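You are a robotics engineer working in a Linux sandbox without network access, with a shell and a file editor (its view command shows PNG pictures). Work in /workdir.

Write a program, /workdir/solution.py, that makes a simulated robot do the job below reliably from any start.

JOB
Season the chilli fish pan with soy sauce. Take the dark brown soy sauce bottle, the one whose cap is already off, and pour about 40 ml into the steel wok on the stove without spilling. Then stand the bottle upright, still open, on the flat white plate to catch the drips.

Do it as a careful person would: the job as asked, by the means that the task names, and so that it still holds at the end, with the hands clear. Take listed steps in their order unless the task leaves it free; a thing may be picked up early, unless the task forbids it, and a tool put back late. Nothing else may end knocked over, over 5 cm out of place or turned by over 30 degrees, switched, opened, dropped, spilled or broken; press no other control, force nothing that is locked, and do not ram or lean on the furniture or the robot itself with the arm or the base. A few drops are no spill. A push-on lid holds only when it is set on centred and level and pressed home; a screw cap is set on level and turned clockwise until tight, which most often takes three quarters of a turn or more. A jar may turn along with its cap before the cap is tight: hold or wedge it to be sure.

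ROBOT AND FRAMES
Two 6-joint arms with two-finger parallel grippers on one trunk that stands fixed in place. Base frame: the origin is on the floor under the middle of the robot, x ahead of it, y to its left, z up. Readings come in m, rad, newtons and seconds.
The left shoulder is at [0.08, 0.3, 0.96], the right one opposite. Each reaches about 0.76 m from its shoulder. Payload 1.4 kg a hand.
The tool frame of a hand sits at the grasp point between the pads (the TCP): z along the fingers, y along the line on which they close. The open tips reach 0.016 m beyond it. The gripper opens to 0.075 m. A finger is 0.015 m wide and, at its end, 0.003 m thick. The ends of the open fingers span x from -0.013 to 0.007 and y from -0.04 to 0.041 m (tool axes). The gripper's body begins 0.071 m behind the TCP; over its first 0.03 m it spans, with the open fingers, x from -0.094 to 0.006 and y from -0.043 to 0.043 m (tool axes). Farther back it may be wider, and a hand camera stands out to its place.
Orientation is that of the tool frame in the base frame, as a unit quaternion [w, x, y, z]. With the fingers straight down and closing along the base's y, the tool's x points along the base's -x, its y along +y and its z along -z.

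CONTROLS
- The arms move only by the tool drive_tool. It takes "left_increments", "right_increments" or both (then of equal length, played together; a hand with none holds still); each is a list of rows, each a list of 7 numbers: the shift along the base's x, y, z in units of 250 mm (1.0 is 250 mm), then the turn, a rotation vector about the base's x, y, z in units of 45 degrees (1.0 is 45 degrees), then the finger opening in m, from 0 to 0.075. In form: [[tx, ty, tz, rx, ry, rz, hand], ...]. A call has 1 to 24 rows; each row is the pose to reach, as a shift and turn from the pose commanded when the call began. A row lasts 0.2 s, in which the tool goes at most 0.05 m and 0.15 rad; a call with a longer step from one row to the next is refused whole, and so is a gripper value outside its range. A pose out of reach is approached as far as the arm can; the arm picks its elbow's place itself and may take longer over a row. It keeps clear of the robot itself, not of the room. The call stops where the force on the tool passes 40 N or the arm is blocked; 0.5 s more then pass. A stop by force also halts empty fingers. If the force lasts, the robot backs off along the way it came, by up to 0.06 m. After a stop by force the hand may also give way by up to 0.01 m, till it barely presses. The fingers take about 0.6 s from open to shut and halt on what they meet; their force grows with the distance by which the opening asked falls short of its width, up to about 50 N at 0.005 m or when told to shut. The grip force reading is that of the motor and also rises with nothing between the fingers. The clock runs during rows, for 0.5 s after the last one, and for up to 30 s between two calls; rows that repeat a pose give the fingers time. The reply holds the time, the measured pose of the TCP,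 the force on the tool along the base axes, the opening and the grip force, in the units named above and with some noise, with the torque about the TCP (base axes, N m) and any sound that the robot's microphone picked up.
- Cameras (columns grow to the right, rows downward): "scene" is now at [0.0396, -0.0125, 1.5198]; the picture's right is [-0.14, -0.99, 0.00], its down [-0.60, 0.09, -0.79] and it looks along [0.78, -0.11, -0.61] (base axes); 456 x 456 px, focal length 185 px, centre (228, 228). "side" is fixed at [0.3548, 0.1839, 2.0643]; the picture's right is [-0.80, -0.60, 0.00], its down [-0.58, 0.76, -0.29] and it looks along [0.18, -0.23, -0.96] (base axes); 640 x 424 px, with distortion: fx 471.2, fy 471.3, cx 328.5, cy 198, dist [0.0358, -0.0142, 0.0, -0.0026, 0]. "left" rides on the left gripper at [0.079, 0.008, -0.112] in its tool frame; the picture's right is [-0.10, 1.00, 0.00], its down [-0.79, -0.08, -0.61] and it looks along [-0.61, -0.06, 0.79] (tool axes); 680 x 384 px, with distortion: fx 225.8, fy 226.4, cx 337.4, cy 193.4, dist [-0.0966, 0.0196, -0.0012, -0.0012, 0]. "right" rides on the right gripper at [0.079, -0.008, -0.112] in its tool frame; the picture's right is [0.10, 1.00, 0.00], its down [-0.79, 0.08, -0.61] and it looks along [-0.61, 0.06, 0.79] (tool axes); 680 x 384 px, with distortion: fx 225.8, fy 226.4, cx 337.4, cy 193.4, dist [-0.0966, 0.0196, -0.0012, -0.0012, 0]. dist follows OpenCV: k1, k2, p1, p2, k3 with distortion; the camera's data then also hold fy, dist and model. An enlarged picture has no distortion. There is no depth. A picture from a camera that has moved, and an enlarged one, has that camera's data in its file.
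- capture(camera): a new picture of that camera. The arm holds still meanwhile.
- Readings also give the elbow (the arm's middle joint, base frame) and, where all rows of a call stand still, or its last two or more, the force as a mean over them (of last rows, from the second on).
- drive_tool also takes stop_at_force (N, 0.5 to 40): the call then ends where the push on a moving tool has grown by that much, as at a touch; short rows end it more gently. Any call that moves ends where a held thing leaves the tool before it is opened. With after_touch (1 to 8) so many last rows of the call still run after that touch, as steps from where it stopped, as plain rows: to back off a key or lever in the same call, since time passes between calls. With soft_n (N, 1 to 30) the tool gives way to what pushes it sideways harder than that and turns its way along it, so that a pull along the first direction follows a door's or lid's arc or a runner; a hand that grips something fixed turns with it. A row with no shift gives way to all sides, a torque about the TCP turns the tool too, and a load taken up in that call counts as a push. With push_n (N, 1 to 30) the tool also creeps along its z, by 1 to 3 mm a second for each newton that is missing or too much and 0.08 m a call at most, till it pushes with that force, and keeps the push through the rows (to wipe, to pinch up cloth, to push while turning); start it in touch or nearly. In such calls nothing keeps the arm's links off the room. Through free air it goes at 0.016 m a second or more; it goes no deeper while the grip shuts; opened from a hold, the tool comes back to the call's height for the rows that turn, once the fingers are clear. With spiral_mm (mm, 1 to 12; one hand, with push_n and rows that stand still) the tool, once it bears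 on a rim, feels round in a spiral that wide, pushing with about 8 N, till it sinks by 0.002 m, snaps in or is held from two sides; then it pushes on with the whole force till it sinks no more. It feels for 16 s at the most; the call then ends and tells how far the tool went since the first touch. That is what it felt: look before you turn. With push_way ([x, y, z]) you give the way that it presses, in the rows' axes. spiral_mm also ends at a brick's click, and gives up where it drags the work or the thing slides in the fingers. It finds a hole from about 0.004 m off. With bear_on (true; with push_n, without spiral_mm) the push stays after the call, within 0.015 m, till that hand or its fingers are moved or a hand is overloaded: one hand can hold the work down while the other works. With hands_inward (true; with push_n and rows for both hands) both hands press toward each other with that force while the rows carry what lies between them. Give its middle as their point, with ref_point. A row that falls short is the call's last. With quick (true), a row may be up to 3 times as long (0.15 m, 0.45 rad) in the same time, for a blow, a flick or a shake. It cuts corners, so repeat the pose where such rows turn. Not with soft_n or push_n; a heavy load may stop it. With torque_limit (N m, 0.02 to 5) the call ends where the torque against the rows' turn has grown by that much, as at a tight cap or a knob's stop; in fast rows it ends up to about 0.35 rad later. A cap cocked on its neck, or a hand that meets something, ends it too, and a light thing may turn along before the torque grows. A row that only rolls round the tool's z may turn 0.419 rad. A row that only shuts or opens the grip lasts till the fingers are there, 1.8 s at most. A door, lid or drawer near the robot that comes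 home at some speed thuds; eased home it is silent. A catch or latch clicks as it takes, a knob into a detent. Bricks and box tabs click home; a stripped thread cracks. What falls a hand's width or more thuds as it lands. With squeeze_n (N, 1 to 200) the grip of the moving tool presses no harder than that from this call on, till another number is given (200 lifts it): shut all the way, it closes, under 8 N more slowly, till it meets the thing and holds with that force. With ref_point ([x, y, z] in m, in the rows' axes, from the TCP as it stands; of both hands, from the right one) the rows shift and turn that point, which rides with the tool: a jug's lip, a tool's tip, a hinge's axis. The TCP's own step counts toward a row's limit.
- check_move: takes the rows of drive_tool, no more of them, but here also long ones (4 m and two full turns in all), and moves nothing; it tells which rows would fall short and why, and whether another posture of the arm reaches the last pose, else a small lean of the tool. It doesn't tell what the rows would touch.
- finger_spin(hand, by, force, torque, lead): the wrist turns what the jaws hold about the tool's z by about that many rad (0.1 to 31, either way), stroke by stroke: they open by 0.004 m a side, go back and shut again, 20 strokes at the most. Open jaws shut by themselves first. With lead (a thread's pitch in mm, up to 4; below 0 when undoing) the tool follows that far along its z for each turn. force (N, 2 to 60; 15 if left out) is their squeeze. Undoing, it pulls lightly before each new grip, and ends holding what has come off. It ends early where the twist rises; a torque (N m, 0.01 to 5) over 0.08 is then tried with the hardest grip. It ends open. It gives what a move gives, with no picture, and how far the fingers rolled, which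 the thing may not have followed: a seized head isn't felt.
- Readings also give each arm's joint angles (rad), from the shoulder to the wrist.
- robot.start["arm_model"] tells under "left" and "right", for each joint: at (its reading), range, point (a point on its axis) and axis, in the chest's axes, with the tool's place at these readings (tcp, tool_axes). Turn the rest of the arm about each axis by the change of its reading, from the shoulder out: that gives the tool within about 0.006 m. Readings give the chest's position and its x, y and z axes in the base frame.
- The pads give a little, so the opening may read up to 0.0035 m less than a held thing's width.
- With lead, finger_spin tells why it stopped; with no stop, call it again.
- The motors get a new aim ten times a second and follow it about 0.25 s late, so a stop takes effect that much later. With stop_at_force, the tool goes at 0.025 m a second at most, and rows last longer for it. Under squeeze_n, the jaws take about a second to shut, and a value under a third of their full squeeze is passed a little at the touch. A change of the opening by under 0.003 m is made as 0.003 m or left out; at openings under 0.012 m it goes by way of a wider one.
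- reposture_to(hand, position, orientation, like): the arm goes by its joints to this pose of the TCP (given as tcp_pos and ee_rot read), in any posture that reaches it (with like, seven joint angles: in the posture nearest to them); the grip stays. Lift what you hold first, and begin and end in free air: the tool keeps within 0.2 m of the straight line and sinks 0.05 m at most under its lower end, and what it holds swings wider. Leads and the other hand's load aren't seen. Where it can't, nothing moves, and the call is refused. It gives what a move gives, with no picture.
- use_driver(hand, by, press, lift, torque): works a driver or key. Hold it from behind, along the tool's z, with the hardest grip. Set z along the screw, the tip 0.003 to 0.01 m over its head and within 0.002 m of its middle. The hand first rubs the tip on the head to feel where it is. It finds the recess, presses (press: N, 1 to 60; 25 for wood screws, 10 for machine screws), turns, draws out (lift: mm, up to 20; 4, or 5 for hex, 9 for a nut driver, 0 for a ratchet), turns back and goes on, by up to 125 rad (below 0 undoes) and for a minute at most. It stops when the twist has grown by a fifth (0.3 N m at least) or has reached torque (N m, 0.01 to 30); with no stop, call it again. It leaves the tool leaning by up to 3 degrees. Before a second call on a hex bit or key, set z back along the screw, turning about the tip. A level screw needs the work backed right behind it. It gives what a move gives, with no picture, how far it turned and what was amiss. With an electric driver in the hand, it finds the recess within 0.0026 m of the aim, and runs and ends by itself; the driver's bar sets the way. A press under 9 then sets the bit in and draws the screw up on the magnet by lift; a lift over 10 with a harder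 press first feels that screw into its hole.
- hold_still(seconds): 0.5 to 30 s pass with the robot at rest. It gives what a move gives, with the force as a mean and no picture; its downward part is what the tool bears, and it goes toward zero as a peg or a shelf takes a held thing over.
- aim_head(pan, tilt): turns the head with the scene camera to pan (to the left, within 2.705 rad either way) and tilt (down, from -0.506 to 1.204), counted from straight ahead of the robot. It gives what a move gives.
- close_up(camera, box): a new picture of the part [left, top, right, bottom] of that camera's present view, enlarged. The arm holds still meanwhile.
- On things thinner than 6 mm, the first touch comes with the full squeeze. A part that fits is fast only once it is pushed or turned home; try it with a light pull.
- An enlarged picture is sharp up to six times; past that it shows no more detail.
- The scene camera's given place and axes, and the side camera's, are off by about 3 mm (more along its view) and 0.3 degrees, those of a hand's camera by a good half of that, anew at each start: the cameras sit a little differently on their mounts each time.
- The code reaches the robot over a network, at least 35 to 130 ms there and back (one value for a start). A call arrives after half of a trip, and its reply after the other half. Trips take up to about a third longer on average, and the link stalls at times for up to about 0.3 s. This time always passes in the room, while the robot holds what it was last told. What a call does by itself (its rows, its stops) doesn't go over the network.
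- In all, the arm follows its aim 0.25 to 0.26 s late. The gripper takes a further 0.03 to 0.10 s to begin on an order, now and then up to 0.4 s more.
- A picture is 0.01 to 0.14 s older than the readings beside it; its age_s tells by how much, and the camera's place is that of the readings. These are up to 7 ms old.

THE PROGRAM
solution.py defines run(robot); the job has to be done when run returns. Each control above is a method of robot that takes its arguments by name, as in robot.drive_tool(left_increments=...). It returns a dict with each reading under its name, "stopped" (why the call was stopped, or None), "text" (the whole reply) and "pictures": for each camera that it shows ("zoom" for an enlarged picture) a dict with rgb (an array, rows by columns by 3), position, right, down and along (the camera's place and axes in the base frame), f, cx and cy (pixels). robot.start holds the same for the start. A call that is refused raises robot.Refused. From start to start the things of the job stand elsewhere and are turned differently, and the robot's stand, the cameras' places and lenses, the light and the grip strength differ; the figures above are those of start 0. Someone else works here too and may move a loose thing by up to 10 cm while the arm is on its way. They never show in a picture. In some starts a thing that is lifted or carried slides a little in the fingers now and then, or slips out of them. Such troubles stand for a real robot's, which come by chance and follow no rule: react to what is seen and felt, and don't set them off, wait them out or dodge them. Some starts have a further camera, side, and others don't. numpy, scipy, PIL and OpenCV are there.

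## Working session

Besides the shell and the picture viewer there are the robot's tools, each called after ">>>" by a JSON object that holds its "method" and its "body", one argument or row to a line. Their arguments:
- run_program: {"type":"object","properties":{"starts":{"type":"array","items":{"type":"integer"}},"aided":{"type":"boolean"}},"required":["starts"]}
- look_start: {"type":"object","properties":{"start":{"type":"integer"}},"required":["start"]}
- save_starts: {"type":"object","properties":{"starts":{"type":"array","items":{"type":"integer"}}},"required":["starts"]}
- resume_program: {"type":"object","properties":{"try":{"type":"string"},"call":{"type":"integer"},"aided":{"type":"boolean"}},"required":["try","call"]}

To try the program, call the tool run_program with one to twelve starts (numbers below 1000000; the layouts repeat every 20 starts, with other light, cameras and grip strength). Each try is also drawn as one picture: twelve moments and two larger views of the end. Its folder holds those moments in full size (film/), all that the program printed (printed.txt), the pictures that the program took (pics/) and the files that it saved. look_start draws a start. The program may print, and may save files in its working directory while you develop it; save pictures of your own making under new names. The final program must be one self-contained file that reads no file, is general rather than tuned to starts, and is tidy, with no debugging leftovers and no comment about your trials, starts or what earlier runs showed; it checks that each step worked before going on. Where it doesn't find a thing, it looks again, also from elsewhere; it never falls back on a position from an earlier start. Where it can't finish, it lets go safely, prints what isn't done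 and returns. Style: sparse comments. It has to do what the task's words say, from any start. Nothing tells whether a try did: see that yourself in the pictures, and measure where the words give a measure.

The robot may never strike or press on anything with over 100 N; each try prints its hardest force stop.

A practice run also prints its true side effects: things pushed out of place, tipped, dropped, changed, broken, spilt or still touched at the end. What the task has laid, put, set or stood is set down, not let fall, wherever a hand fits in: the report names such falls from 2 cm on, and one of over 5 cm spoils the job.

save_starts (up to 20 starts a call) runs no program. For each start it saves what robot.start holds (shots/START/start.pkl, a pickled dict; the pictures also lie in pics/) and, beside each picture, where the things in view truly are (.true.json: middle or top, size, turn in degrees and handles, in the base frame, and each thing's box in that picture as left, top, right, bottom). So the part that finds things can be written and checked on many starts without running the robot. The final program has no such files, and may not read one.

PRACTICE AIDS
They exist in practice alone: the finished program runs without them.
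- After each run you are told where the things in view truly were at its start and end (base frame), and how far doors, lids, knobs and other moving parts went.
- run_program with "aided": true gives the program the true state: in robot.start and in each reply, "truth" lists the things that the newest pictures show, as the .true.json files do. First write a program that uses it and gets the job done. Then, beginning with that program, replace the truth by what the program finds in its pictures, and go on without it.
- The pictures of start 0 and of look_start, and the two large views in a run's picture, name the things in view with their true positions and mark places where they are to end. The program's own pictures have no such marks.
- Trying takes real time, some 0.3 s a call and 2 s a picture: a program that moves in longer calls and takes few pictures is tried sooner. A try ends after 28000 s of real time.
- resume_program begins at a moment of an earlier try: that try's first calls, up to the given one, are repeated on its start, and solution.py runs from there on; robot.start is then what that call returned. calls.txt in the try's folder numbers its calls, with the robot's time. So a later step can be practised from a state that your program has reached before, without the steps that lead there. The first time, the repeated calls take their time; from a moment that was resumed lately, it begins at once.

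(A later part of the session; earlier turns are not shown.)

```bash
cd /workdir && cat src/a_base.py src/b_see.py
```

```text
"""Pour about 40 ml of soy sauce into the wok, then stand the open bottle on the white plate."""
import cv2
import numpy as np
from scipy.ndimage import gaussian_filter1d, grey_opening, maximum_filter, maximum_filter1d, uniform_filter1d
from scipy.optimize import brentq, least_squares
from scipy.spatial.transform import Rotation

UP = np.array([0.0, 0.0, 1.0])
DOSE_ML = 40.0

# Sizes and heights of the things, in m; heights on the bottle count from its foot.
COUNTER = 0.91
PLATE_R, PLATE_TOP, PLATE_FLOOR = 0.1, 0.929, 0.916
WOK_R, WOK_RIM = 0.149, 1.116
HANDLES_R, HANDLES_TOP = 0.2, 1.131
BOTTLE_R, BOTTLE_H, MOUTH_R = 0.026, 0.168, 0.0116
STRIPES = np.array([0.031, 0.0895])
BORE = ([0.002, 0.095, 0.103, 0.118, 0.133, 0.145, BOTTLE_H],
        [0.0247, 0.0247, 0.0237, 0.0192, 0.0147, MOUTH_R, MOUTH_R])
SAUCE_R = 0.0218

GRIP_H, GRIP_PITCH, STAND_OFF = 0.075, np.radians(21), 0.085
OPEN, PARK_R, PARK_Z, CARRY_Z = 0.075, 0.25, 1.17, 1.05

# Balls (x, y, z, radius) that outline the hand, its camera and the wrist, in tool axes.
HAND = np.array(
    [[x, y, z, 0.003] for x in (-0.094, -0.044, 0.006) for y in (-0.043, 0.043) for z in (-0.071, -0.11)]
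    + [[x, y, z, 0.003] for x, z in ((-0.003, 0.014), (-0.05, -0.03), (0.006, -0.03)) for y in (-0.04, 0.04)]
    + [[0.079, 0, -0.117, 0.02], [0.03, 0, -0.125, 0.012], [-0.1, 0, -0.1, 0.018],
       [-0.044, 0, -0.135, 0.036], [-0.044, 0, -0.17, 0.042]])


class Failed(Exception):
    """The job can't go on."""


class Slipped(Exception):
    """The bottle has left the fingers."""


# ---------------------------------------------------------------- geometry

def norm(v):
    return np.linalg.norm(v, axis=-1)


def unit(v):
    v = np.asarray(v, float)
    return v / norm(v)[..., None]


def rot(v):
    return Rotation.from_rotvec(v).as_matrix()


def rotvec(R):
    return Rotation.from_matrix(R).as_rotvec()


def heading(angle):
    return np.stack([np.cos(angle), np.sin(angle), np.zeros_like(angle)], -1)


def at_height(p, z):
    return np.array([p[0], p[1], z])


def angle_between(a, b):
    return np.arccos(np.clip(a @ b, -1, 1))


def segment_distance(points, a, b):
    t = np.clip((points - a) @ (b - a) / ((b - a) @ (b - a)), 0, 1)
    return norm(points - a - t[..., None] * (b - a))


def along_sight(view, point, z):
    """The point at height z that the camera sees in line with this one."""
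    return view.pos + (point - view.pos) * (z - view.pos[2]) / (point[2] - view.pos[2])


def side_grip(azimuth):
    """Tool axes for taking an upright bottle from the side."""
    z = heading(azimuth) * np.cos(GRIP_PITCH) - UP * np.sin(GRIP_PITCH)
    y = np.cross(UP, heading(azimuth))
    return np.column_stack([np.cross(y, z), y, z])


# The bottle's foot and axis in tool axes, as it is meant to sit in the hand.
GRIP = side_grip(0.0).T @ [-0.003, 0.0, -GRIP_H], side_grip(0.0).T @ UP


# ---------------------------------------------------------------- pictures

class View:
    """A picture with its camera."""

    def __init__(self, picture):
        self.img = np.asarray(picture["rgb"], np.float32)
        self.size = np.array(self.img.shape[1::-1])
        self.pos = np.array(picture["position"], float)
        self.axes = Rotation.from_matrix(np.column_stack([picture[k] for k in ("right", "down", "along")])).as_matrix()
        self.f = np.array([picture["f"], picture.get("fy", picture["f"])])
        self.c = np.array([picture["cx"], picture["cy"]]) - 0.5
        self.dist = picture.get("dist")

    def project(self, points):
        d = (np.asarray(points) - self.pos) @ self.axes
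        n = d[..., :2] / np.maximum(d[..., 2:], 1e-3)
        if self.dist is not None:
            k1, k2, p1, p2, k3 = self.dist
            x, y = n[..., 0], n[..., 1]
            r2 = np.minimum(x * x + y * y, 4.0)
            k = 1 + r2 * (k1 + r2 * (k2 + r2 * k3))
            n = np.stack([x * k + 2 * p1 * x * y + p2 * (r2 + 2 * x * x),
                          y * k + 2 * p2 * x * y + p1 * (r2 + 2 * y * y)], -1)
        return n * self.f + self.c

    def rays(self, uv):
        n = (uv - self.c) / self.f
        if self.dist is not None:
            n = cv2.undistortPoints(n[:, None], np.eye(3), np.asarray(self.dist, float))[:, 0]
        return unit(np.c_[n, np.ones(len(n))] @ self.axes.T)

    def inside(self, uv, margin=1):
        return ((uv > margin) & (uv < self.size - 1 - margin)).all(-1)

    def log_gray(self, blur=0.0):
        gray = self.img.mean(2)
        return np.log((cv2.GaussianBlur(gray, (0, 0), blur) if blur else gray) + 8)


def sample(img, uv):
    n = uv.size // 2
    grid = np.zeros((-(-n // 1000) * 1000, 2), np.float32)
    grid[:n] = uv.reshape(-1, 2)
    out = cv2.remap(img, grid.reshape(-1, 1000, 2), None, cv2.INTER_LINEAR, borderMode=cv2.BORDER_REPLICATE)
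    return out.reshape((-1,) + img.shape[2:])[:n].reshape(uv.shape[:-1] + img.shape[2:])


def lattice(centre, directions, spans, steps):
    ticks = [np.arange(-span, span + 1e-6, step) for span, step in zip(spans, steps)]
    return centre + np.stack(np.meshgrid(*ticks, indexing="ij"), -1) @ np.array(directions)


def workspace(z, step):
    return lattice([0.52, 0.0, z], np.eye(3)[:2], (0.38, 0.85), (step, step))


def peaks(grid, score, size, count):
    """The best local maxima, as (score, point)."""
    found = np.flatnonzero(score == maximum_filter(score, size))
    found = found[np.argsort(-score.ravel()[found])[:count]]
    return list(zip(score.ravel()[found], grid.reshape(-1, 3)[found]))


# ---------------------------------------------------------------- plate and wok

def ring(count):
    return heading(np.arange(count) * 2 * np.pi / count)


def disc_guesses(view, radius, z):
    gray, grid = view.log_gray(0.7), workspace(z, 0.008)

    def at(r):
        return sample(gray, view.project(grid[:, :, None] + r * ring(32)))

    edge = np.clip(at(radius - 0.008) - at(radius + 0.012), -0.3, 0.7).mean(-1)
    score = edge + 0.3 * at(0.5 * radius).mean(-1)
    return [p for _, p in peaks(grid, np.where(view.inside(view.project(grid), 5), score, -9), 9, 4)]


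def fit_disc(view, guess, radius, span):
    """Centre of a bright level rim near the guess, and the share of it that is seen."""
    gray, spokes = view.log_gray(0.8), ring(120)
    grid = lattice(guess, np.eye(3)[:2], (span, span), (0.003, 0.003))
    inner, outer = (sample(gray, view.project(grid[:, :, None] + (radius + d) * spokes[::3])) for d in (-0.004, 0.005))
    centre = peaks(grid, np.clip(inner - outer, -0.2, 0.5).mean(-1), 3, 1)[0][1]
    for reach in (6, 3):
        uv = view.project(centre + radius * spokes)
        normal = unit(np.roll(uv, -1, 0) - np.roll(uv, 1, 0))[:, ::-1] * [1, -1]
        normal *= np.sign(((uv - uv.mean(0)) * normal).sum(1))[:, None]
        shifts = np.arange(-reach, reach + 0.1, 0.25)
        drop = np.subtract(*(sample(gray, uv[:, None] + (shifts + d)[:, None] * normal[:, None]) for d in (-1.5, 1.5)))
        seen = (drop.max(1) > 0.25) & view.inside(uv, 3)
        edge = uv + shifts[drop.argmax(1), None] * normal

        def miss(c):
            return ((view.project(c + radius * spokes) - edge) * normal).sum(1)[seen]

        centre = least_squares(lambda c: np.r_[miss(c), (c[2] - guess[2]) / 0.003], centre,
                               loss="cauchy", x_scale=0.01).x
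    share = np.sum(np.abs(miss(centre)) < 1.2) / len(spokes) * (abs(centre[2] - guess[2]) < 0.025)
    return along_sight(view, centre, guess[2]), share


def skimmer_points(wok, way, reach):
    """Points on the skimmer that leans in the wok, by their distance from the wok's middle."""
    rise = np.interp(reach, [0.02, 0.18, 0.255], [-0.072, 0.03, 0.064])
    return wok + np.asarray(reach)[:, None] * heading(way)[..., None, :] + rise[:, None] * UP


def find_skimmer(view, wok):
    """The way that the skimmer's handle points, and how clearly it shows."""
    gray, ways = view.log_gray(0.8), np.radians(np.arange(-180, 180, 1.0))
    shifts = np.arange(-0.025, 0.025, 0.001)
    line = skimmer_points(wok, ways, np.linspace(0.05, 0.23, 28))
    uv = view.project(line[:, None] + shifts[:, None, None] * heading(ways + np.pi / 2)[:, None, None])
    strips = sample(gray, uv)
    step = np.abs(strips[:, 3:] - strips[:, :-3]) * view.inside(uv[:, 3:])
    edge = np.minimum(step, 0.25).mean(-1)
    other = maximum_filter1d(edge, 15, axis=1)
    score = np.minimum(edge[:, :-16], other[:, 16:]).max(1)
    return ways[score.argmax()], score.max()


# ---------------------------------------------------------------- bottle

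def facing(view, feet, axis):
    """Directions across the bottle, toward the camera and sideways, and the camera's distance."""
    out = view.pos - feet
    out = out - (out @ axis)[..., None] * axis
    return unit(out), np.cross(axis, unit(out)), norm(out)


def on_label(view, feet, axis, angles, heights, radius=BOTTLE_R):
    """Pixels of the bottle's wall, by height and by angle from the side that faces the camera."""
    front, side, _ = facing(view, feet, axis)
    a = np.radians(angles)[:, None]
    wall = feet[..., None, :] + radius * (np.cos(a) * front[..., None, :] + np.sin(a) * side[..., None, :])
    return view.project(wall[..., None, :, :] + np.asarray(heights)[:, None, None] * axis)


def bottle_guesses(view):
    """Places where a beige label stands between darker things."""
    r, g, b = np.log(cv2.GaussianBlur(view.img, (0, 0), 0.6) + 8).transpose(2, 0, 1)
    features, grid = np.dstack([(r + g + b) / 3, g - b - 0.5 * (r - g)]), workspace(COUNTER, 0.005)

    def at(*where):
        return sample(features, on_label(view, grid, UP, *where)).mean((2, 3))

    rest = [at([-25, 25], [0.012]), at([-25, 25], [0.108]), *(at([a], [0.045, 0.075], 0.04) for a in (-90, 90))]
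    lead = at([-45, -15, 15, 45], [0.042, 0.06, 0.08]) - np.array(rest)
    brighter = np.clip(lead[:2, ..., 0], -1, 0.9).sum(0) + np.clip(lead[2:, ..., 0], 0, 0.25).sum(0)
    score = brighter + 6 * np.clip(lead[[0, 2, 3], ..., 1], -0.1, 0.12).sum(0)
    return [p for _, p in peaks(grid, np.where(view.inside(view.project(grid + 0.06 * UP), 5), score, -9), 11, 6)]


def stripe_score(view, gray, feet, axis):
    heights = STRIPES[[0, 0, 0, 1, 1, 1]] + [-0.0022, 0, 0.0032, -0.0032, 0, 0.0022]
    uv = on_label(view, feet, axis, [-52, -27, 0, 27, 52], heights)
    v = np.moveaxis(sample(gray, uv), -2, 0)
    low, high = (np.clip(np.minimum(v[rim] + 0.15, v[label]) - v[stripe], -0.2, 0.5).mean(-1)
                 for rim, stripe, label in ((0, 1, 2), (5, 4, 3)))
    return (low + high + np.minimum(low, high)) * view.inside(uv[..., [1, 4], 2, :]).all(-1)


def stripe_pixels(view, gray, foot, axis, reach):
    """Rows of (column, row, height on the bottle) along the label's two dark stripes."""
    angles, shifts, found = np.linspace(-64, 64, 21), np.arange(-reach, reach, 0.0001), []
    for height in STRIPES:
        uv = [on_label(view, foot, axis, angles, height + shifts + d) for d in (-0.002, -0.0008, 0, 0.0008, 0.002)]
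        v = sample(gray, np.array(uv))
        dip = np.minimum(v[0], v[4]) - v[1:4].mean(0)
        best = uv[2][gaussian_filter1d(dip, 3, axis=0).argmax(0), np.arange(len(angles))]
        found += [(*p, height) for p in best[(dip.max(0) > 0.15) & view.inside(best)]]
    return np.array(found).reshape(-1, 3)


def outline_pixels(view, soft, foot, axis, reach):
    front, side, distance = facing(view, foot, axis)
    heights, shifts, found = np.linspace(0.008, 0.09, 24), np.arange(-reach, reach, 0.0001), []
    radii = np.where(heights < STRIPES[0] - 0.003, BOTTLE_R - 0.0005, BOTTLE_R)
    for sign in (-1, 1):
        out = BOTTLE_R / distance * front + sign * np.sqrt(1 - (BOTTLE_R / distance) ** 2) * side
        points = foot + heights[:, None, None] * axis + (radii[:, None] + shifts)[..., None] * out
        step = norm(np.subtract(*(sample(soft, view.project(points + d * out)) for d in (-0.0005, 0.0005))))
        step = gaussian_filter1d(step, 0.8, axis=0) * np.exp(-0.3 * (shifts / reach) ** 2)
        best = np.c_[view.project(points[np.arange(len(heights)), step.argmax(1)]), radii]
        found.append(best[(step.max(1) > 0.6) & view.inside(best[:, :2])])
    return np.vstack(found)


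def fit_bottle(view, foot, axis, lean):
    """Refine a bottle's foot and axis on its stripes and outline; also gives the share of them that fits."""
    gray, soft = view.log_gray(), cv2.GaussianBlur(np.sqrt(view.img), (0, 0), 0.6)
    across, x = np.array(facing(view, foot, axis)[:2]), np.zeros(5)

    def pose(x):
        return foot + x[:3] - 0.06 * x[3:] @ across, unit(axis + x[3:] @ across)

    for reach in (0.005, 0.0025, 0.0012):
        arcs = stripe_pixels(view, gray, *pose(x), min(reach, 0.003))
        sides = outline_pixels(view, soft, *pose(x), reach)
        if len(arcs) < 10:
            return foot, axis, 0.0
        rays, n = view.rays(np.vstack([arcs, sides])[:, :2]), len(arcs)

        def miss(x):
            f, a = pose(x)
            height, climb = (view.pos - f) @ a, rays @ a
            origin, flat = view.pos - f - height * a, rays - climb[:, None] * a
            nearest = -(flat @ origin) / norm(flat) ** 2
            radius = norm(origin + nearest[:, None] * flat)
            hit = nearest - np.sqrt(np.maximum(BOTTLE_R ** 2 - radius ** 2, 1e-7)) / norm(flat)
            return 1000 * np.r_[(height + climb * hit)[:n] - arcs[:, 2], radius[n:] - sides[:, 2]]

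        x = least_squares(lambda x: np.r_[miss(x), x[:3] / 0.1, 0.2 * x[3:] / lean], x, loss="cauchy",
                          f_scale=200 * reach, x_scale=[0.01] * 3 + [0.1] * 2, max_nfev=25).x
    good = np.abs(miss(x)) < 0.5
    return *pose(x), min(good[:n].sum() / 42, good[n:].sum() / 32)


def find_bottle(view, foot, axis, spans, steps, leans=(0.0,), lean=0.1):
    """Foot and axis of the bottle within the spans (toward the camera, sideways, along it), or None."""
    gray, (front, side, _) = view.log_gray(), facing(view, foot, axis)
    grid, starts = lattice(foot, [front, side, axis], spans, steps), []
    for slope in leans:
        feet, a = grid - 0.06 * slope * side, unit(axis + slope * side)
        starts += [(*peak, a) for peak in peaks(feet, np.array([stripe_score(view, gray, f, a) for f in feet]), 5, 2)]
    starts.sort(key=lambda start: -start[0])
    *pose, share = max((fit_bottle(view, f, a, lean) for _, f, a in starts[:3]), key=lambda fit: fit[2])
    return pose if share > 0.6 else None


# ---------------------------------------------------------------- sauce

def sauce_ml(level, tilt):
    """What the bottle holds at this tilt with the sauce's surface this high above its foot's middle."""
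    heights = np.linspace(BORE[0][0], BOTTLE_H, 200)
    radii = np.interp(heights, *BORE)
    y = np.clip((level - heights * np.cos(tilt)) / np.sin(tilt) / radii, -1, 1)
    return 1e6 * np.mean(radii ** 2 * (np.arccos(-y) + y * np.sqrt(1 - y * y))) * (heights[-1] - heights[0])


def brim_tilt(ml):
    """The tilt at which this much sauce reaches the lip."""
    def excess(tilt):
        return sauce_ml(BOTTLE_H * np.cos(tilt) - MOUTH_R * np.sin(tilt), tilt) - np.clip(ml, 2, 215)

    return brentq(excess, 0.5, 2.2)


def see_sauce(view, foot, axis, up):
    """The ml in the tilted bottle, from the sauce's edge between its foot and its label; None if unclear."""
    tilt, top = angle_between(axis, up), unit(up - (up @ axis) * axis)
    near = np.cross(axis, top) * np.sign(np.cross(axis, top) @ (view.pos - foot))
    heights = np.arange(0.0065, 0.0245, 0.0005)
    levels = np.arange(-0.019, 0.0205, 0.0001) * np.sin(tilt) + heights[0] * np.cos(tilt)
    y = (levels[:, None] - heights * np.cos(tilt)) / np.sin(tilt)
    depth = np.sqrt(np.maximum(SAUCE_R ** 2 - y * y, 0))
    uv = view.project(foot + heights[:, None] * axis + y[..., None] * top + depth[..., None] * near)
    strip = sample(view.log_gray(0.8), uv)
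    matt = grey_opening(strip, (19, 1))
    end = matt[:, :4].mean(1)
    dark, bright = np.percentile(end, [8, 92])
    rough = np.cumsum(np.clip((dark + bright) / 2 - end, -0.3, 0.3)).argmax()
    if bright - dark < 0.45 or not 40 < rough < len(levels) - 30:
        return None
    usable = ~maximum_filter1d(strip - matt > 0.3, 7, axis=0) & view.inside(uv)
    shade = uniform_filter1d((strip * usable).sum(1), 13) / np.maximum(uniform_filter1d(usable.sum(1) * 1.0, 13), 1e-3)
    near_edge = np.arange(rough - 30, rough + 15)
    step = shade[near_edge + 7] - shade[near_edge - 7]
    return sauce_ml(levels[near_edge[step.argmax()]], tilt) if 0.15 < step.max() < 2.5 else None
```

```bash
cd /workdir && cat src/c_arm.py
```

```text
# ---------------------------------------------------------------- looking round

class Eyes:
    """Finds things with the head's camera, and with the side camera where there is one."""

    def __init__(self, robot):
        self.robot = robot
        self.pan = robot.start["head pan, tilt"][0]
        self.views = {c: View(p) for c, p in robot.start["pictures"].items() if c in ("scene", "side")}

    def outlooks(self, thorough):
        yield "scene"
        if thorough:
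            if "side" in self.views:
                yield "side"
            for turn in (0.5, -0.5, 0.0):
                self.robot.aim_head(pan=self.pan + turn, tilt=0.75)
                yield "scene"

    def zoom(self, camera, points):
        view = self.views[camera]
        uv = view.project(points)
        half = np.clip(np.ptp(uv, axis=0).max() / 2, view.size.min() / 12, view.size.min() / 2)
        middle = np.clip((uv.min(0) + uv.max(0)) / 2, half, view.size - half)
        box = [int(round(v)) for v in (*(middle - half), *(middle + half))]
        return View(self.robot.close_up(camera=camera, box=box)["pictures"]["zoom"])

    def search(self, guesses, confirm, near, thorough):
        if near is not None and (found := confirm("scene", near)) is not None:
            return found
        for camera in self.outlooks(thorough):
            self.views[camera] = View(self.robot.capture(camera=camera)["pictures"][camera])
            for guess in guesses(self.views[camera]):
                if (found := confirm(camera, guess)) is not None:
                    return found
        return None

    def bottle(self, near=None, thorough=True):
        """Foot of the standing bottle."""
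        def confirm(camera, guess):
            view = self.zoom(camera, guess[None] + 0.06 * UP)
            found = find_bottle(view, guess, UP, (0.11, 0.11, 0), (0.001, 0.002, 1), lean=0.005)
            if found and abs(found[0][2] - COUNTER) < 0.03 and found[1][2] > 0.99:
                return along_sight(view, found[0], guess[2])

        return self.search(bottle_guesses, confirm, near, thorough)

    def plate(self, near=None, thorough=True):
        """Middle of the plate's rim."""
        def confirm(camera, guess):
            view = self.zoom(camera, guess + (PLATE_R + 0.1) * ring(8))
            centre, share = fit_disc(view, guess, PLATE_R, 0.11)
            inner, outer = (sample(view.log_gray(2), view.project(centre + k * PLATE_R * ring(40))) for k in (0.6, 1.2))
            if share > 0.35 and np.mean(inner - outer > 0.5) > 0.35:
                return centre

        return self.search(lambda view: disc_guesses(view, PLATE_R, PLATE_TOP), confirm, near, thorough)

    def wok(self, near=None, thorough=True):
        """Middle of the wok's rim, and the way that the skimmer in it points."""
        def confirm(camera, guess):
            view = self.zoom(camera, guess + 0.25 * ring(8))
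            centre, share = fit_disc(view, guess, WOK_R, 0.08)
            if share > 0.4:
                way, clearness = find_skimmer(view, centre)
                return Wok(centre, way) if clearness > 0.12 else None

        return self.search(lambda view: disc_guesses(view, WOK_R, WOK_RIM), confirm, near, thorough)


class Wok:
    def __init__(self, centre, skimmer_way):
        self.centre = centre
        self.skimmer = skimmer_points(centre, skimmer_way, [-0.03, 0.26])

    def clearance(self, balls):
        """Room between each ball and the wok with its stove, the skimmer or the counter."""
        points = balls[:, :3]
        out, above = norm(points[:, :2] - self.centre[:2]) - HANDLES_R, points[:, 2] - HANDLES_TOP
        room = np.where((out > 0) & (above > 0), np.hypot(out, above), np.maximum(out, above))
        room = np.minimum(room, segment_distance(points, *self.skimmer) - 0.025)
        return np.minimum(room, points[:, 2] - COUNTER) - balls[:, 3]


# ---------------------------------------------------------------- arm

class Arm:
    """One arm. Its q and its poses are the true ones: the readings plus joint offsets learnt by sight."""

    def __init__(self, robot, side):
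        self.robot, self.side = robot, side
        start = robot.start
        model, chest, origin = start["arm_model"][side], np.array(start["chest axes"]).T, start["chest position"]
        self.used = np.flatnonzero(norm(np.array(model["axis"])) > 0.5)
        self.zero = np.array(model["at"])[self.used]
        self.low, self.high = np.array(model["range"])[self.used].T
        self.points = np.array(model["point"])[self.used] @ chest.T + origin
        self.axes = unit(np.array(model["axis"])[self.used] @ chest.T)
        self.tcp = chest @ model["tcp"] + origin
        self.tool = Rotation.from_matrix(chest @ np.array(model["tool_axes"]).T).as_matrix()
        self.offset, self.sightings = np.zeros(6), []
        self.opening, self.held = OPEN, None
        self.note(start)
        (p, R), self.camera = self.fk(self.read)[:2], View(start["pictures"][side])
        self.camera.pos, self.camera.axes = R.T @ (self.camera.pos - p), R.T @ self.camera.axes

    @property
    def q(self):
        return self.read + self.offset

    def fk(self, q):
        """TCP, tool axes, and each joint's point and axis."""
        R, shift, points, axes = np.eye(3), np.zeros(3), [], []
        for point, axis, turn in zip(self.points, self.axes, rot(self.axes * (q - self.zero)[:, None])):
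            points.append(R @ point + shift)
            axes.append(R @ axis)
            shift, R = shift + R @ (point - turn @ point), R @ turn
        return R @ self.tcp + shift, R @ self.tool, np.array(points), np.array(axes)

    def ik(self, p, R):
        q = self.posture(p)
        for _ in range(60):
            p0, R0, points, axes = self.fk(q)
            error = np.r_[p - p0, 0.25 * rotvec(R @ R0.T)]
            if norm(error) < 2e-4:
                return q
            J = np.vstack([np.cross(axes, p0 - points).T, 0.25 * axes.T])
            step = np.linalg.solve(J.T @ J + 1e-4 * np.eye(6), J.T @ error)
            q = np.clip(q + step * min(1, 0.4 / np.abs(step).max()), self.low + self.offset, self.high + self.offset)
        return None

    def azimuth(self, p):
        return np.arctan2(p[1] - self.points[0, 1], p[0] - self.points[0, 0])

    def posture(self, p):
        """A posture that points toward p, elbow up."""
        return np.array([self.azimuth(p) * self.axes[0, 2], 0.2, 1.7, 0.0, np.pi / 2, 0.0])

    def placed(self, bottle, q=None):
        """A bottle's foot and axis from tool axes into the base frame."""
        p, R = self.fk(self.q if q is None else q)[:2]
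        return p + R @ bottle[0], R @ bottle[1]

    def in_tool(self, foot, axis):
        p, R = self.fk(self.q)[:2]
        return R.T @ (foot - p), R.T @ axis

    def balls(self, q):
        p, R, points, _ = self.fk(q)
        parts = [np.c_[p + HAND[:, :3] @ R.T, HAND[:, 3]], np.c_[np.linspace(points[2], points[3], 7), np.full(7, 0.04)]]
        if self.held:
            middles = self.held[0] + np.outer([0.012, 0.05, 0.1, 0.155], self.held[1])
            parts.append(np.c_[p + middles @ R.T, [0.028, 0.026, 0.026, 0.017]])
        return np.vstack(parts)

    def learn(self, seen, foot):
        """Fit the joint offsets so that the bottle seen from the hand stands upright at this foot."""
        self.sightings = self.sightings[-2:] + [(self.read, seen, foot)]

        def misfit(offset):
            parts = [offset / np.radians([0.7, 1, 1, 2, 2, 2]) / 3]
            for read, bottle, place in self.sightings:
                f, a = self.placed(bottle, read + offset)
                parts += [(f - place) / [0.02, 0.02, 0.008], a[:2] / 0.05]
            return np.concatenate(parts)

        self.offset = least_squares(misfit, self.offset, loss="cauchy", x_scale=0.01).x

    def look(self, around=None):
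        """A picture from the hand, enlarged round some points if given; all in tool axes."""
        if around is None:
            view = View(self.robot.capture(camera=self.side)["pictures"][self.side])
        else:
            uv = np.clip(self.camera.project(around), 0, self.camera.size)
            box = [int(v) for v in (*uv.min(0), *uv.max(0))]
            view = View(self.robot.close_up(camera=self.side, box=box)["pictures"]["zoom"])
        view.pos, view.axes = self.camera.pos, self.camera.axes
        return view

    def note(self, reply):
        self.read = np.array(reply[self.side + "_joint angles"])[self.used]
        self.gap = reply[self.side + "_finger_gap"]
        if self.held and self.gap < 0.035:
            self.held = None
            raise Slipped
        if reply.get("stopped"):
            raise Failed(f"the arm was stopped ({reply['stopped']})")

    def wait(self, seconds):
        self.note(self.robot.hold_still(seconds=seconds))

    def drive(self, poses, **options):
        """Drive through poses as they are to read."""
        p0, R0 = self.fk(self.read)[:2]
        for first in range(0, len(poses), 24):
            part = poses[first:first + 24]
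            rows = [np.r_[(p - p0) / 0.25, rotvec(R @ R0.T) / (np.pi / 4), self.opening].tolist() for p, R in part]
            self.note(self.robot.drive_tool(**{self.side + "_increments": rows}, **options))
            p0, R0 = part[-1]

    def sweep(self, pose_at, pace):
        """Drive along pose_at(0..1), easing in and out."""
        marks = [pose_at(t) for t in np.linspace(0, 1, 21)]
        need = max(max(norm(p - p0) / 0.04, norm(rotvec(R @ R0.T)) / 0.12) for (p0, R0), (p, R) in zip(marks, marks[1:]))
        count = max(1, int(np.ceil(20 * need * 1.5 / pace)))
        t = np.arange(1, count + 1) / count
        self.drive([pose_at(s) for s in t * t * (3 - 2 * t)])

    def follow(self, path, pace=1.0):
        """Follow path(0..1) in joint space."""
        self.sweep(lambda t: self.fk(path(t) - self.offset)[:2], pace)

    def turn_joints(self, change, pace=1.0):
        q = self.q
        self.follow(lambda t: q + t * change, pace)

    def line(self, p, R, pace=1.0):
        q = self.ik(p, R)
        if q is None:
            raise Failed(f"the {self.side} arm doesn't reach {np.round(p, 2)}")
        (p0, R0), (p1, R1) = self.fk(self.read)[:2], self.fk(q - self.offset)[:2]
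        self.sweep(lambda t: (p0 + t * (p1 - p0), rot(t * rotvec(R1 @ R0.T)) @ R0), pace)

    def fingers(self, opening):
        self.opening = opening
        self.drive([self.fk(self.read)[:2]] * 5)


# ---------------------------------------------------------------- planning

def upright_pose(bottle, foot, azimuth):
    """The tool's pose that has the bottle (given in tool axes) standing at the foot."""
    R = side_grip(azimuth) @ rot(np.cross(bottle[1], GRIP[1]))
    return foot - R @ bottle[0], R


def best_azimuth(arm, bottle, foot, wok):
    """The hand's heading at a standing place that keeps it clear of the stove on its way in and out."""
    def worth(turn):
        azimuth, room = arm.azimuth(foot) + turn, 0.04
        for shift in (0 * UP, (CARRY_Z - foot[2]) * UP, -STAND_OFF * side_grip(azimuth)[:, 2]):
            q = arm.ik(*upright_pose(bottle, foot + shift, azimuth))
            if q is None:
                return -1.0
            room = min(room, wok.clearance(arm.balls(q) + [0, 0, 0.03, 0]).min())
        return room - 0.02 * abs(turn)

    return arm.azimuth(foot) + max((0.0, -0.2, 0.2, -0.4, 0.4), key=worth)


def plan_pour(arm, wok):
    """Joint angles with the bottle nearly level and its lip over the wok, and the wrist's turn that tilts it on."""
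    hand_side = np.sign(arm.azimuth(arm.fk(arm.q)[0]) - arm.azimuth(wok.centre))
    roll = hand_side * np.sign(arm.axes[5] @ arm.tool[:, 2]) * np.eye(6)[5]
    front = unit(UP - arm.held[1][2] * arm.held[1])
    head, across = at_height(wok.skimmer[0], WOK_RIM), unit(np.cross(UP, wok.skimmer[1] - wok.skimmer[0]))
    across *= np.sign(across @ (arm.fk(arm.q)[0] - wok.centre))

    def cost(q):
        foot, axis = arm.placed(arm.held, q)
        lip = foot + BOTTLE_H * axis
        landing = at_height(lip + 0.01 * axis, WOK_RIM)
        off = norm(landing - wok.centre)
        to_skimmer = min((landing - head) @ across - 0.008, norm(landing - head) - 0.05)
        room = np.concatenate([wok.clearance(arm.balls(q + turn * roll)) for turn in (-0.3, 0.0, 0.12)])
        return np.r_[200 * (axis[2] - 0.07), 25 * ((arm.fk(q)[1] @ front)[2] + 0.07), 20 * (lip[2] - 1.18),
                     8 * off, 100 * max(0, off - 0.08), 60 * max(0, 0.025 - to_skimmer),
                     5 * max(0, 0.95 - q[2]), 40 * max(0, 0.65 - q[2]), 0.4 * (q[4] - np.pi / 2),
                     150 * np.maximum(0, 0.02 - room), 10 * np.maximum(0, np.r_[arm.low + 0.25 - q, q - arm.high + 0.25])]

    starts = [arm.posture(wok.centre) + 1.5 * roll + [0, 0.2, -0.3, 0, yaw, 0] for yaw in (-0.4, 0.4)]
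    q = min((least_squares(cost, q, max_nfev=40) for q in starts), key=lambda fit: fit.cost).x
    foot, axis = arm.placed(arm.held, q)
    if norm((foot + BOTTLE_H * axis - wok.centre)[:2]) > WOK_R - 0.025 or wok.clearance(arm.balls(q)).min() < 0.008:
        raise Failed("the arm doesn't reach over the wok")
    return q, roll


def plan_route(arm, goal, wok):
    """A curve in joint space that keeps clear of the wok and tilts the bottle no further than at its ends."""
    start, steps = arm.q, np.linspace(0, 1, 14)[1:-1, None]

    def curve(knots, t):
        return (1 - t) ** 3 * start + 3 * t * (1 - t) * ((1 - t) * knots[:6] + t * knots[6:]) + t ** 3 * goal

    def room(q):
        return wok.clearance(arm.balls(q))

    def tilt(q):
        return angle_between(arm.placed(arm.held, q)[1], UP)

    need = np.minimum(0.045, np.minimum(room(start) + 0.08 * steps, room(goal) + 0.08 * (1 - steps)))
    most, straight = max(tilt(start), tilt(goal)), np.r_[2 * start + goal, start + 2 * goal] / 3

    def cost(knots):
        path = curve(knots, steps)
        return np.r_[knots - straight, 100 * np.maximum(0, need - [room(q) for q in path]).ravel(),
                     [10 * max(0, tilt(q) - most) for q in path], 10 * np.maximum(0, min(0.8, start[2], goal[2]) - path[:, 2]),
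                     10 * np.maximum(0, np.r_[arm.low + 0.1 - path, path - arm.high + 0.1]).ravel()]

    knots = least_squares(cost, straight, max_nfev=15).x
    return lambda t: curve(knots, t)
```

```bash
cd /workdir && cat src/d_job.py
```

```text
# ---------------------------------------------------------------- the job

class Job:
    def __init__(self, robot):
        self.robot, self.eyes = robot, Eyes(robot)
        self.arm = self.bottle = self.plate = self.wok = None
        self.poured, self.on_plate = 0.0, False

    def run(self):
        self.survey()
        for _ in range(5):
            try:
                self.pick_up()
                if self.poured < DOSE_ML - 4:
                    self.pour()
                self.stand_on_plate()
            except Slipped:
                print("The bottle slipped out of the fingers.")
                self.let_go()
            self.bottle = self.find(self.eyes.bottle, self.bottle, "the bottle standing")
            self.plate = self.find(self.eyes.plate, self.plate, "the plate")
            self.on_plate = norm((self.bottle - self.plate)[:2]) < 0.045
            if self.on_plate and self.poured >= DOSE_ML - 4:
                return
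        raise Failed("too many tries")

    def find(self, finder, near, name):
        """Look for a thing; if it doesn't show, swing the raised arm aside and look again."""
        found = finder(near)
        for swing in (0.3, -0.3) if self.arm else ():
            if found is None:
                change = swing * np.eye(6)[0]
                if self.wok is None or self.wok.clearance(self.arm.balls(self.arm.q + change)).min() > 0.03:
                    self.arm.turn_joints(change, 0.6)
                    found = finder(near)
                    self.arm.turn_joints(-change, 0.6)
        if found is None:
            raise Failed(f"I can't find {name}")
        return found

    def survey(self):
        arms = [Arm(self.robot, side) for side in ("left", "right")]
        self.bottle, self.plate, wok = self.eyes.bottle(), self.eyes.plate(), self.eyes.wok(thorough=False)
        if self.bottle is None or self.plate is None:
            for arm in arms:
                self.park(arm)
            self.bottle = self.find(self.eyes.bottle, self.bottle, "the bottle")
            self.plate = self.find(self.eyes.plate, self.plate, "the plate")
        goals = [(self.bottle, 0.0), (self.plate, 0.0)] + ([(wok.centre, 0.15)] if wok else [])
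        self.arm = min(arms, key=lambda arm: max(norm((p - arm.points[0])[:2]) - short for p, short in goals))
        self.park(self.arm)
        self.park(self.arm, self.arm.azimuth(self.bottle))
        self.wok = self.find(self.eyes.wok, wok and wok.centre, "the wok")

    @staticmethod
    def park(arm, azimuth=None):
        if azimuth is None:
            azimuth = arm.azimuth(arm.fk(arm.q)[0])
        arm.line(at_height(arm.points[0] + PARK_R * heading(azimuth), PARK_Z), side_grip(azimuth))

    def back_off(self):
        p, R = self.arm.fk(self.arm.q)[:2]
        R = side_grip(np.arctan2(R[1, 2], R[0, 2]))
        back = next((p - d * R[:, 2] for d in (STAND_OFF, 0.05) if self.arm.ik(p - d * R[:, 2], R) is not None), p)
        self.arm.line(back, R, 0.6)
        self.arm.line(at_height(back, max(back[2], PARK_Z)), R)

    def let_go(self):
        self.arm.held = None
        self.arm.fingers(OPEN)
        self.back_off()
        self.park(self.arm)

    def sight_bottle(self, expected):
        """The bottle as the hand's camera sees it, in tool axes, or None."""
        view = self.arm.look()
        *pose, share = fit_bottle(view, *expected, 0.1)
        if share > 0.75:
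            return pose
        return find_bottle(view, *expected, (0.035, 0.042, 0.045), (0.005, 0.0035, 0.0013), (-0.1, -0.033, 0.033, 0.1))

    def pick_up(self):
        arm = self.arm
        for _ in range(5):
            azimuth = best_azimuth(arm, GRIP, self.bottle, self.wok)
            p, R = upright_pose(GRIP, self.bottle, azimuth)
            arm.line(at_height(p - STAND_OFF * R[:, 2], PARK_Z), R)
            before, self.bottle = self.bottle, self.find(self.eyes.bottle, self.bottle, "the bottle")
            if norm(self.bottle - before) > 0.015:
                continue
            if self.close_in(azimuth):
                arm.fingers(0.0)
                if 0.042 < arm.gap < 0.056 and (held := self.sight_bottle(GRIP)):
                    arm.held, self.on_plate = held, False
                    arm.line(*upright_pose(held, at_height(arm.placed(held)[0], CARRY_Z), azimuth), 0.5)
                    return
                arm.fingers(OPEN)
            self.back_off()
            self.bottle = self.find(self.eyes.bottle, self.bottle, "the bottle")
        raise Failed("I can't get hold of the bottle")

    def close_in(self, azimuth):
        """Bring the open fingers round the bottle, steering by the hand's camera."""
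        arm, foot = self.arm, self.bottle
        if norm((foot - self.plate)[:2]) < PLATE_R:
            self.bottle = at_height(foot, PLATE_FLOOR)
        for stand_off, tolerance in ((STAND_OFF, 0.015), (0.04, 0.008), (0.0, 0.004)):
            for _ in range(3):
                p, R = upright_pose(GRIP, foot, azimuth)
                arm.line(p - stand_off * R[:, 2], R, 0.6)
                seen = self.sight_bottle(arm.in_tool(foot, UP))
                if seen is None or norm((arm.placed(seen)[0] - self.bottle)[:2]) > 0.03:
                    return False
                arm.learn(seen, self.bottle)
                foot = arm.placed(seen)[0]
                error = seen[0] + GRIP_H * (seen[1] - GRIP[1]) - GRIP[0] - [0, 0, stand_off]
                if norm(error * [0.6, 1, 0.6]) < tolerance:
                    break
        return norm(error * [0.6, 1, 0.6]) < 0.009

    def check_grip(self):
        """Follow the bottle if it has slid in the fingers; tells how far its lip went."""
        old, new = self.arm.held, self.sight_bottle(self.arm.held)
        if new is None:
            return 0.0
        # The pads fix the bottle between them, so only a slide in their plane is taken over.
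        foot, axis = (np.array([n[0], o[1], n[2]]) for n, o in zip(new, old))
        moved = max(norm(foot - old[0] + height * (axis - old[1])) for height in (0, BOTTLE_H))
        if moved > 0.002:
            self.arm.held = foot, unit(axis)
        return moved

    def tilt(self):
        return angle_between(self.arm.placed(self.arm.held)[1], UP)

    def reach_over_wok(self):
        self.check_grip()
        for _ in range(3):
            q, roll = plan_pour(self.arm, self.wok)
            goal = q - 0.3 * roll
            self.arm.follow(plan_route(self.arm, goal, self.wok), 0.6)
            self.arm.turn_joints(goal - self.arm.q, 0.3)
            before, self.wok = self.wok, self.eyes.wok(self.wok.centre, thorough=False)
            if self.wok is None or norm(self.wok.centre - before.centre) < 0.015:
                self.wok = before
            if self.check_grip() < 0.008 and self.wok is before:
                break
        return roll

    def gauge(self, settle):
        """The ml in the tilted bottle, or None."""
        self.arm.wait(settle)
        self.check_grip()
        foot, axis = self.arm.held
        corners = lattice(foot + 0.014 * axis, [axis, [0, 1, 0]], (0.022, 0.034), (0.044, 0.068)).reshape(-1, 3)
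        return see_sauce(self.arm.look(corners), foot, axis, self.arm.in_tool(UP, UP)[1])

    def tilt_to(self, tilt, roll):
        self.arm.turn_joints((tilt - self.tilt()) * roll, 0.4)

    def gauge_below_brim(self, ml, margins, roll):
        """The ml in the bottle, taken at several tilts that let nothing out."""
        readings = []
        for margin in np.radians(margins):
            self.tilt_to(brim_tilt(ml) - margin, roll)
            if (reading := self.gauge(1.2)) is not None:
                readings.append(reading)
                ml = np.median(readings)
        if not readings:
            raise Failed("I can't see the sauce's level")
        return ml

    def pour(self):
        roll = self.reach_over_wok()
        while (ml := self.gauge(0.8)) is None:
            if self.tilt() > np.radians(82):
                raise Failed("I can't see the sauce's level")
            self.tilt_to(self.tilt() + np.radians(2.5), roll)
        ml = self.gauge_below_brim(ml + 8, (5, 4, 3, 2), roll)
        full = ml + self.poured
        for _ in range(3):
            ml = self.gauge_below_brim(self.trickle(ml, full, roll), (3, 4, 5), roll)
            self.poured = full - ml
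            if self.poured >= DOSE_ML - 3 or ml < 5:
                break
        print(f"Poured {self.poured:.0f} of {full:.0f} ml.")
        if self.poured < DOSE_ML - 4:
            raise Failed("too little sauce came out")

    def trickle(self, ml, full, roll):
        """Tilt on in small steps, watching the level, till the dose has run out; gives the ml left."""
        limit, flow, blind = brim_tilt(full - DOSE_ML) + np.radians(2.5), 0.0, 0
        self.tilt_to(brim_tilt(ml), roll)
        for _ in range(60):
            left = DOSE_ML - (full - ml)
            if left < 0.5 + flow / 2 or blind > 3:
                break
            step = flow < np.clip(left / 5, 0.5, 4.0) and self.tilt() < limit
            if step:
                self.arm.turn_joints(np.radians(0.8 if left > 12 else 0.45) * roll, 0.1)
            reading = self.gauge(0.8 if step else 0.6)
            if reading is None or not -6 < ml - reading < 20:
                reading, blind = ml - flow, blind + 1
            flow, ml = max(ml - reading, 0.0), reading
            self.poured = full - ml
        return ml

    def hover(self, foot):
        """Carry the bottle upright to above a place; gives the hand's heading there."""
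        self.check_grip()
        azimuth = best_azimuth(self.arm, self.arm.held, foot, self.wok)
        q = self.arm.ik(*upright_pose(self.arm.held, at_height(foot, CARRY_Z), azimuth))
        if q is None:
            raise Failed(f"the arm doesn't reach {np.round(foot, 2)}")
        self.arm.follow(plan_route(self.arm, q, self.wok), 0.6)
        self.check_grip()
        return azimuth

    def stand_on_plate(self):
        for _ in range(4):
            spot = at_height(self.plate, PLATE_FLOOR)
            azimuth = self.hover(spot)
            self.plate = self.find(self.eyes.plate, self.plate, "the plate")
            if norm((self.plate - spot)[:2]) < 0.02:
                self.arm.line(*upright_pose(self.arm.held, spot + 0.035 * UP, azimuth), 0.5)
                if (seen := self.eyes.plate(self.plate, thorough=False)) is not None:
                    self.plate = seen
                if norm((self.plate - spot)[:2]) < 0.02:
                    return self.set_down(spot, azimuth)
                self.arm.line(*upright_pose(self.arm.held, at_height(spot, CARRY_Z), azimuth), 0.5)
        raise Failed("the plate doesn't stay in its place")

    def set_down(self, spot, azimuth):
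        """Lower the bottle till the hand stops following, then let go and draw back."""
        arm, stalls = self.arm, 0
        self.check_grip()
        arm.line(*upright_pose(arm.held, spot + 0.015 * UP, azimuth), 0.3)
        for _ in range(20):
            height = arm.placed(arm.held)[0][2]
            arm.line(*upright_pose(arm.held, at_height(spot, height - 0.003), azimuth))
            lower = arm.placed(arm.held)[0][2]
            stalls = stalls + 1 if height - lower < 0.001 else 0
            if stalls >= (2 if lower < spot[2] + 0.01 else 5) or lower < spot[2] - 0.02:
                break
        self.bottle = spot
        self.let_go()

    def give_up(self):
        """Stand a held bottle down, on the plate or else where it came from, and clear the hand."""
        for spot in (at_height(self.plate, PLATE_FLOOR), self.bottle):
            if self.arm.held:
                try:
                    self.set_down(spot, self.hover(spot))
                    self.on_plate = spot[2] == PLATE_FLOOR
                except (Failed, Slipped, self.robot.Refused) as trouble:
                    print(f"Couldn't stand the bottle down: {trouble}")


def run(robot):
    job = Job(robot)
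    try:
        job.run()
        print("Done: the bottle stands open on the plate.")
    except (Failed, robot.Refused) as trouble:
        if job.arm:
            job.give_up()
        print(f"Not done: {trouble}. Poured {job.poured:.0f} of {DOSE_ML:.0f} ml;",
              "the bottle is on the plate." if job.on_plate else "the bottle is not on the plate.")
```

```bash
cd /workdir && cat dev/lib.py dev/trace.py dev/sheet.py; cat runs/005_start1/calls.txt | head -80; ls runs/005_start1/pics | wc -l
```

```text
exec(open('/workdir/dev/main.py').read())
import json,time,glob,pickle,sys
from PIL import Image
np.set_printoptions(precision=4,suppress=True,linewidth=170)
def load(f):
    d=json.load(open(f+'.json')); d['rgb']=np.array(Image.open(f+'.png').convert('RGB')); return View(d)
def truth(s): return {t['name']:t for c in ('scene','side') for t in json.load(open(f'shots/{s}/pics/000_{c}.true.json'))['things']}
def save(ims,cols,name='dev/s.png'):
    H=max(i.shape[0] for i in ims);w=max(i.shape[1] for i in ims)
    S=np.zeros((H*((len(ims)+cols-1)//cols),w*cols,3),np.uint8)
    for k,i in enumerate(ims): S[(k//cols)*H:(k//cols)*H+i.shape[0],(k%cols)*w:(k%cols)*w+i.shape[1]]=i
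    cv2.imwrite(name,S[:,:,::-1])
class Stub:
    def __init__(s,start): s.start=start
exec(open('dev/lib.py').read())
def rd(run):
    D=pickle.load(open(f'runs/{run}/log.pkl','rb')); return D['start'],D['log']
def side_of(L):
    for e in L:
        if e.get('call')=='drive_tool': return 'left' if 'left_increments' in e['kw'] else 'right'
def bt(r,name='soy sauce bottle'):
    return next((t for t in r.get('truth') or [] if t['name']==name),None)
if __name__=='__main__':
  run=sys.argv[1]; lo,hi=(int(sys.argv[2]),int(sys.argv[3])) if len(sys.argv)>2 else (0,9999)
  st,L=rd(run); side=side_of(L); arm=Arm(Stub(st),side); t=0
  for e in L:
    if 'call' in e:
        r=e['reply']
        if e['offset'] is not None: arm.offset=e['offset']
        if side+'_joint angles' in r: arm.read=np.array(r[side+'_joint angles'])[arm.used]; t=r['clock']; F=r[side+'_ft_force']; gap=r[side+'_finger_gap']
    if not lo<=e['n']<=hi: continue
    if 'call' in e:
        who=[s for s in e['stack'] if s not in ('f','run','drive','sweep','follow','<lambda>','_run','confirm','zoom','search')][-3:]
        if e['call']=='drive_tool':
            rows=np.array(e['kw'][side+'_increments']); p,R=arm.fk(arm.q)[:2]
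            s='%d t%.1f %s n%d d%s p%s'%(e['n'],t,'.'.join(who),len(rows),(rows[-1,:3]*250).round(0).astype(int),(p*1000).round(0).astype(int))
            if e['held']: f,a=arm.placed(e['held']); s+=' foot z%.1f tilt %.1f'%(f[2]*1000,np.degrees(angle_between(a,UP)))
            s+=' Fz%.1f g%.1f'%(F[2],gap*1000)
            ex={k:v for k,v in r.items() if 'reach' in k or 'sound' in k or (k=='stopped' and v)}
            if 'gauge_below_brim' not in who and 'trickle' not in who or ex: print(s,ex or '')
        elif e['call']=='capture' and e['held'] and bt(r) and 'gauge' not in e['stack']:
            f,a=arm.placed(e['held']); print('  ',e['n'],'true-est',((bt(r)['centre']-f-0.084*a)*1000).round(0),'tilt',bt(r)['tilt'],round(np.degrees(angle_between(a,UP)),1))
        last=e
    elif e['fn']=='see_sauce':
        (f,a,up),_,_=e['args']; b=bt(last['reply'])
        print('  %d t%.1f tilt %.1f (%s) ml %s'%(e['n'],t,np.degrees(angle_between(a,up)),b and b['tilt'],e['out'] and round(e['out'],1)),last['stack'][-4])
    elif e['fn'] in('fit_disc','find_skimmer','find_bottle'): print('  ',e['n'],e['fn'],e['out'] and [np.round(x,3) for x in e['out']])
  print('offset',np.degrees(arm.offset).round(1))
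import sys,glob
from PIL import Image, ImageDraw
def sheet(files,cols,out,w=None):
    ims=[Image.open(f).convert('RGB') for f in files]
    if w: ims=[i.resize((w,int(i.height*w/i.width)),Image.LANCZOS) for i in ims]
    W=max(i.width for i in ims);H=max(i.height for i in ims)
    S=Image.new('RGB',(W*cols,H*((len(ims)+cols-1)//cols)))
    for k,(i,f) in enumerate(zip(ims,files)):
        ImageDraw.Draw(i).text((3,3),f.split('/')[-1],fill=(0,255,0))
        S.paste(i,((k%cols)*W,(k//cols)*H))
    S.save(out)
if __name__=='__main__':
    d=sys.argv[1]; cols=int(sys.argv[2]); w=int(sys.argv[3])
    sheet([glob.glob(f'{d}/pics/{int(n):03d}_*.png')[0] for n in sys.argv[4:]],cols,'dev/s.png',w or None)
1 0.1 s capture
2 0.4 s close_up
3 0.6 s capture
4 0.8 s close_up
5 0.9 s capture
6 1.1 s close_up
7 5.4 s drive_tool
8 8.8 s drive_tool
9 8.8 s close_up
10 10.2 s drive_tool
11 10.2 s close_up
12 12.9 s drive_tool
13 13.0 s capture
14 14.5 s drive_tool
15 14.6 s capture
16 15.8 s drive_tool
17 15.9 s capture
18 17.7 s drive_tool
19 17.8 s capture
20 20.6 s drive_tool
21 20.7 s capture
22 26.5 s drive_tool
23 28.3 s drive_tool
24 29.4 s drive_tool
25 29.5 s close_up
26 29.6 s capture
27 31.1 s hold_still
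28 31.1 s capture
29 31.2 s close_up
30 32.2 s drive_tool
31 33.6 s hold_still
32 33.6 s capture
33 33.7 s close_up
34 34.7 s drive_tool
35 36.1 s hold_still
36 36.2 s capture
37 36.2 s close_up
38 37.2 s drive_tool
39 38.6 s hold_still
40 38.7 s capture
41 38.8 s close_up
42 39.7 s drive_tool
43 41.1 s hold_still
44 41.2 s capture
45 41.3 s close_up
46 42.3 s drive_tool
47 43.6 s hold_still
48 43.7 s capture
49 43.8 s close_up
50 44.9 s drive_tool
51 46.2 s hold_still
52 46.3 s capture
53 46.4 s close_up
54 47.8 s drive_tool
55 49.6 s hold_still
56 49.7 s capture
57 49.8 s close_up
58 50.6 s drive_tool
59 52.3 s hold_still
60 52.4 s capture
61 52.5 s close_up
62 53.3 s drive_tool
63 55.1 s hold_still
64 55.1 s capture
65 55.2 s close_up
66 56.0 s drive_tool
67 57.8 s hold_still
68 57.8 s capture
69 58.0 s close_up
70 59.0 s drive_tool
71 59.9 s drive_tool
72 61.3 s hold_still
73 61.4 s capture
74 61.5 s close_up
75 62.4 s drive_tool
76 63.8 s hold_still
77 63.9 s capture
78 64.0 s close_up
79 65.2 s hold_still
80 65.3 s capture
156
```

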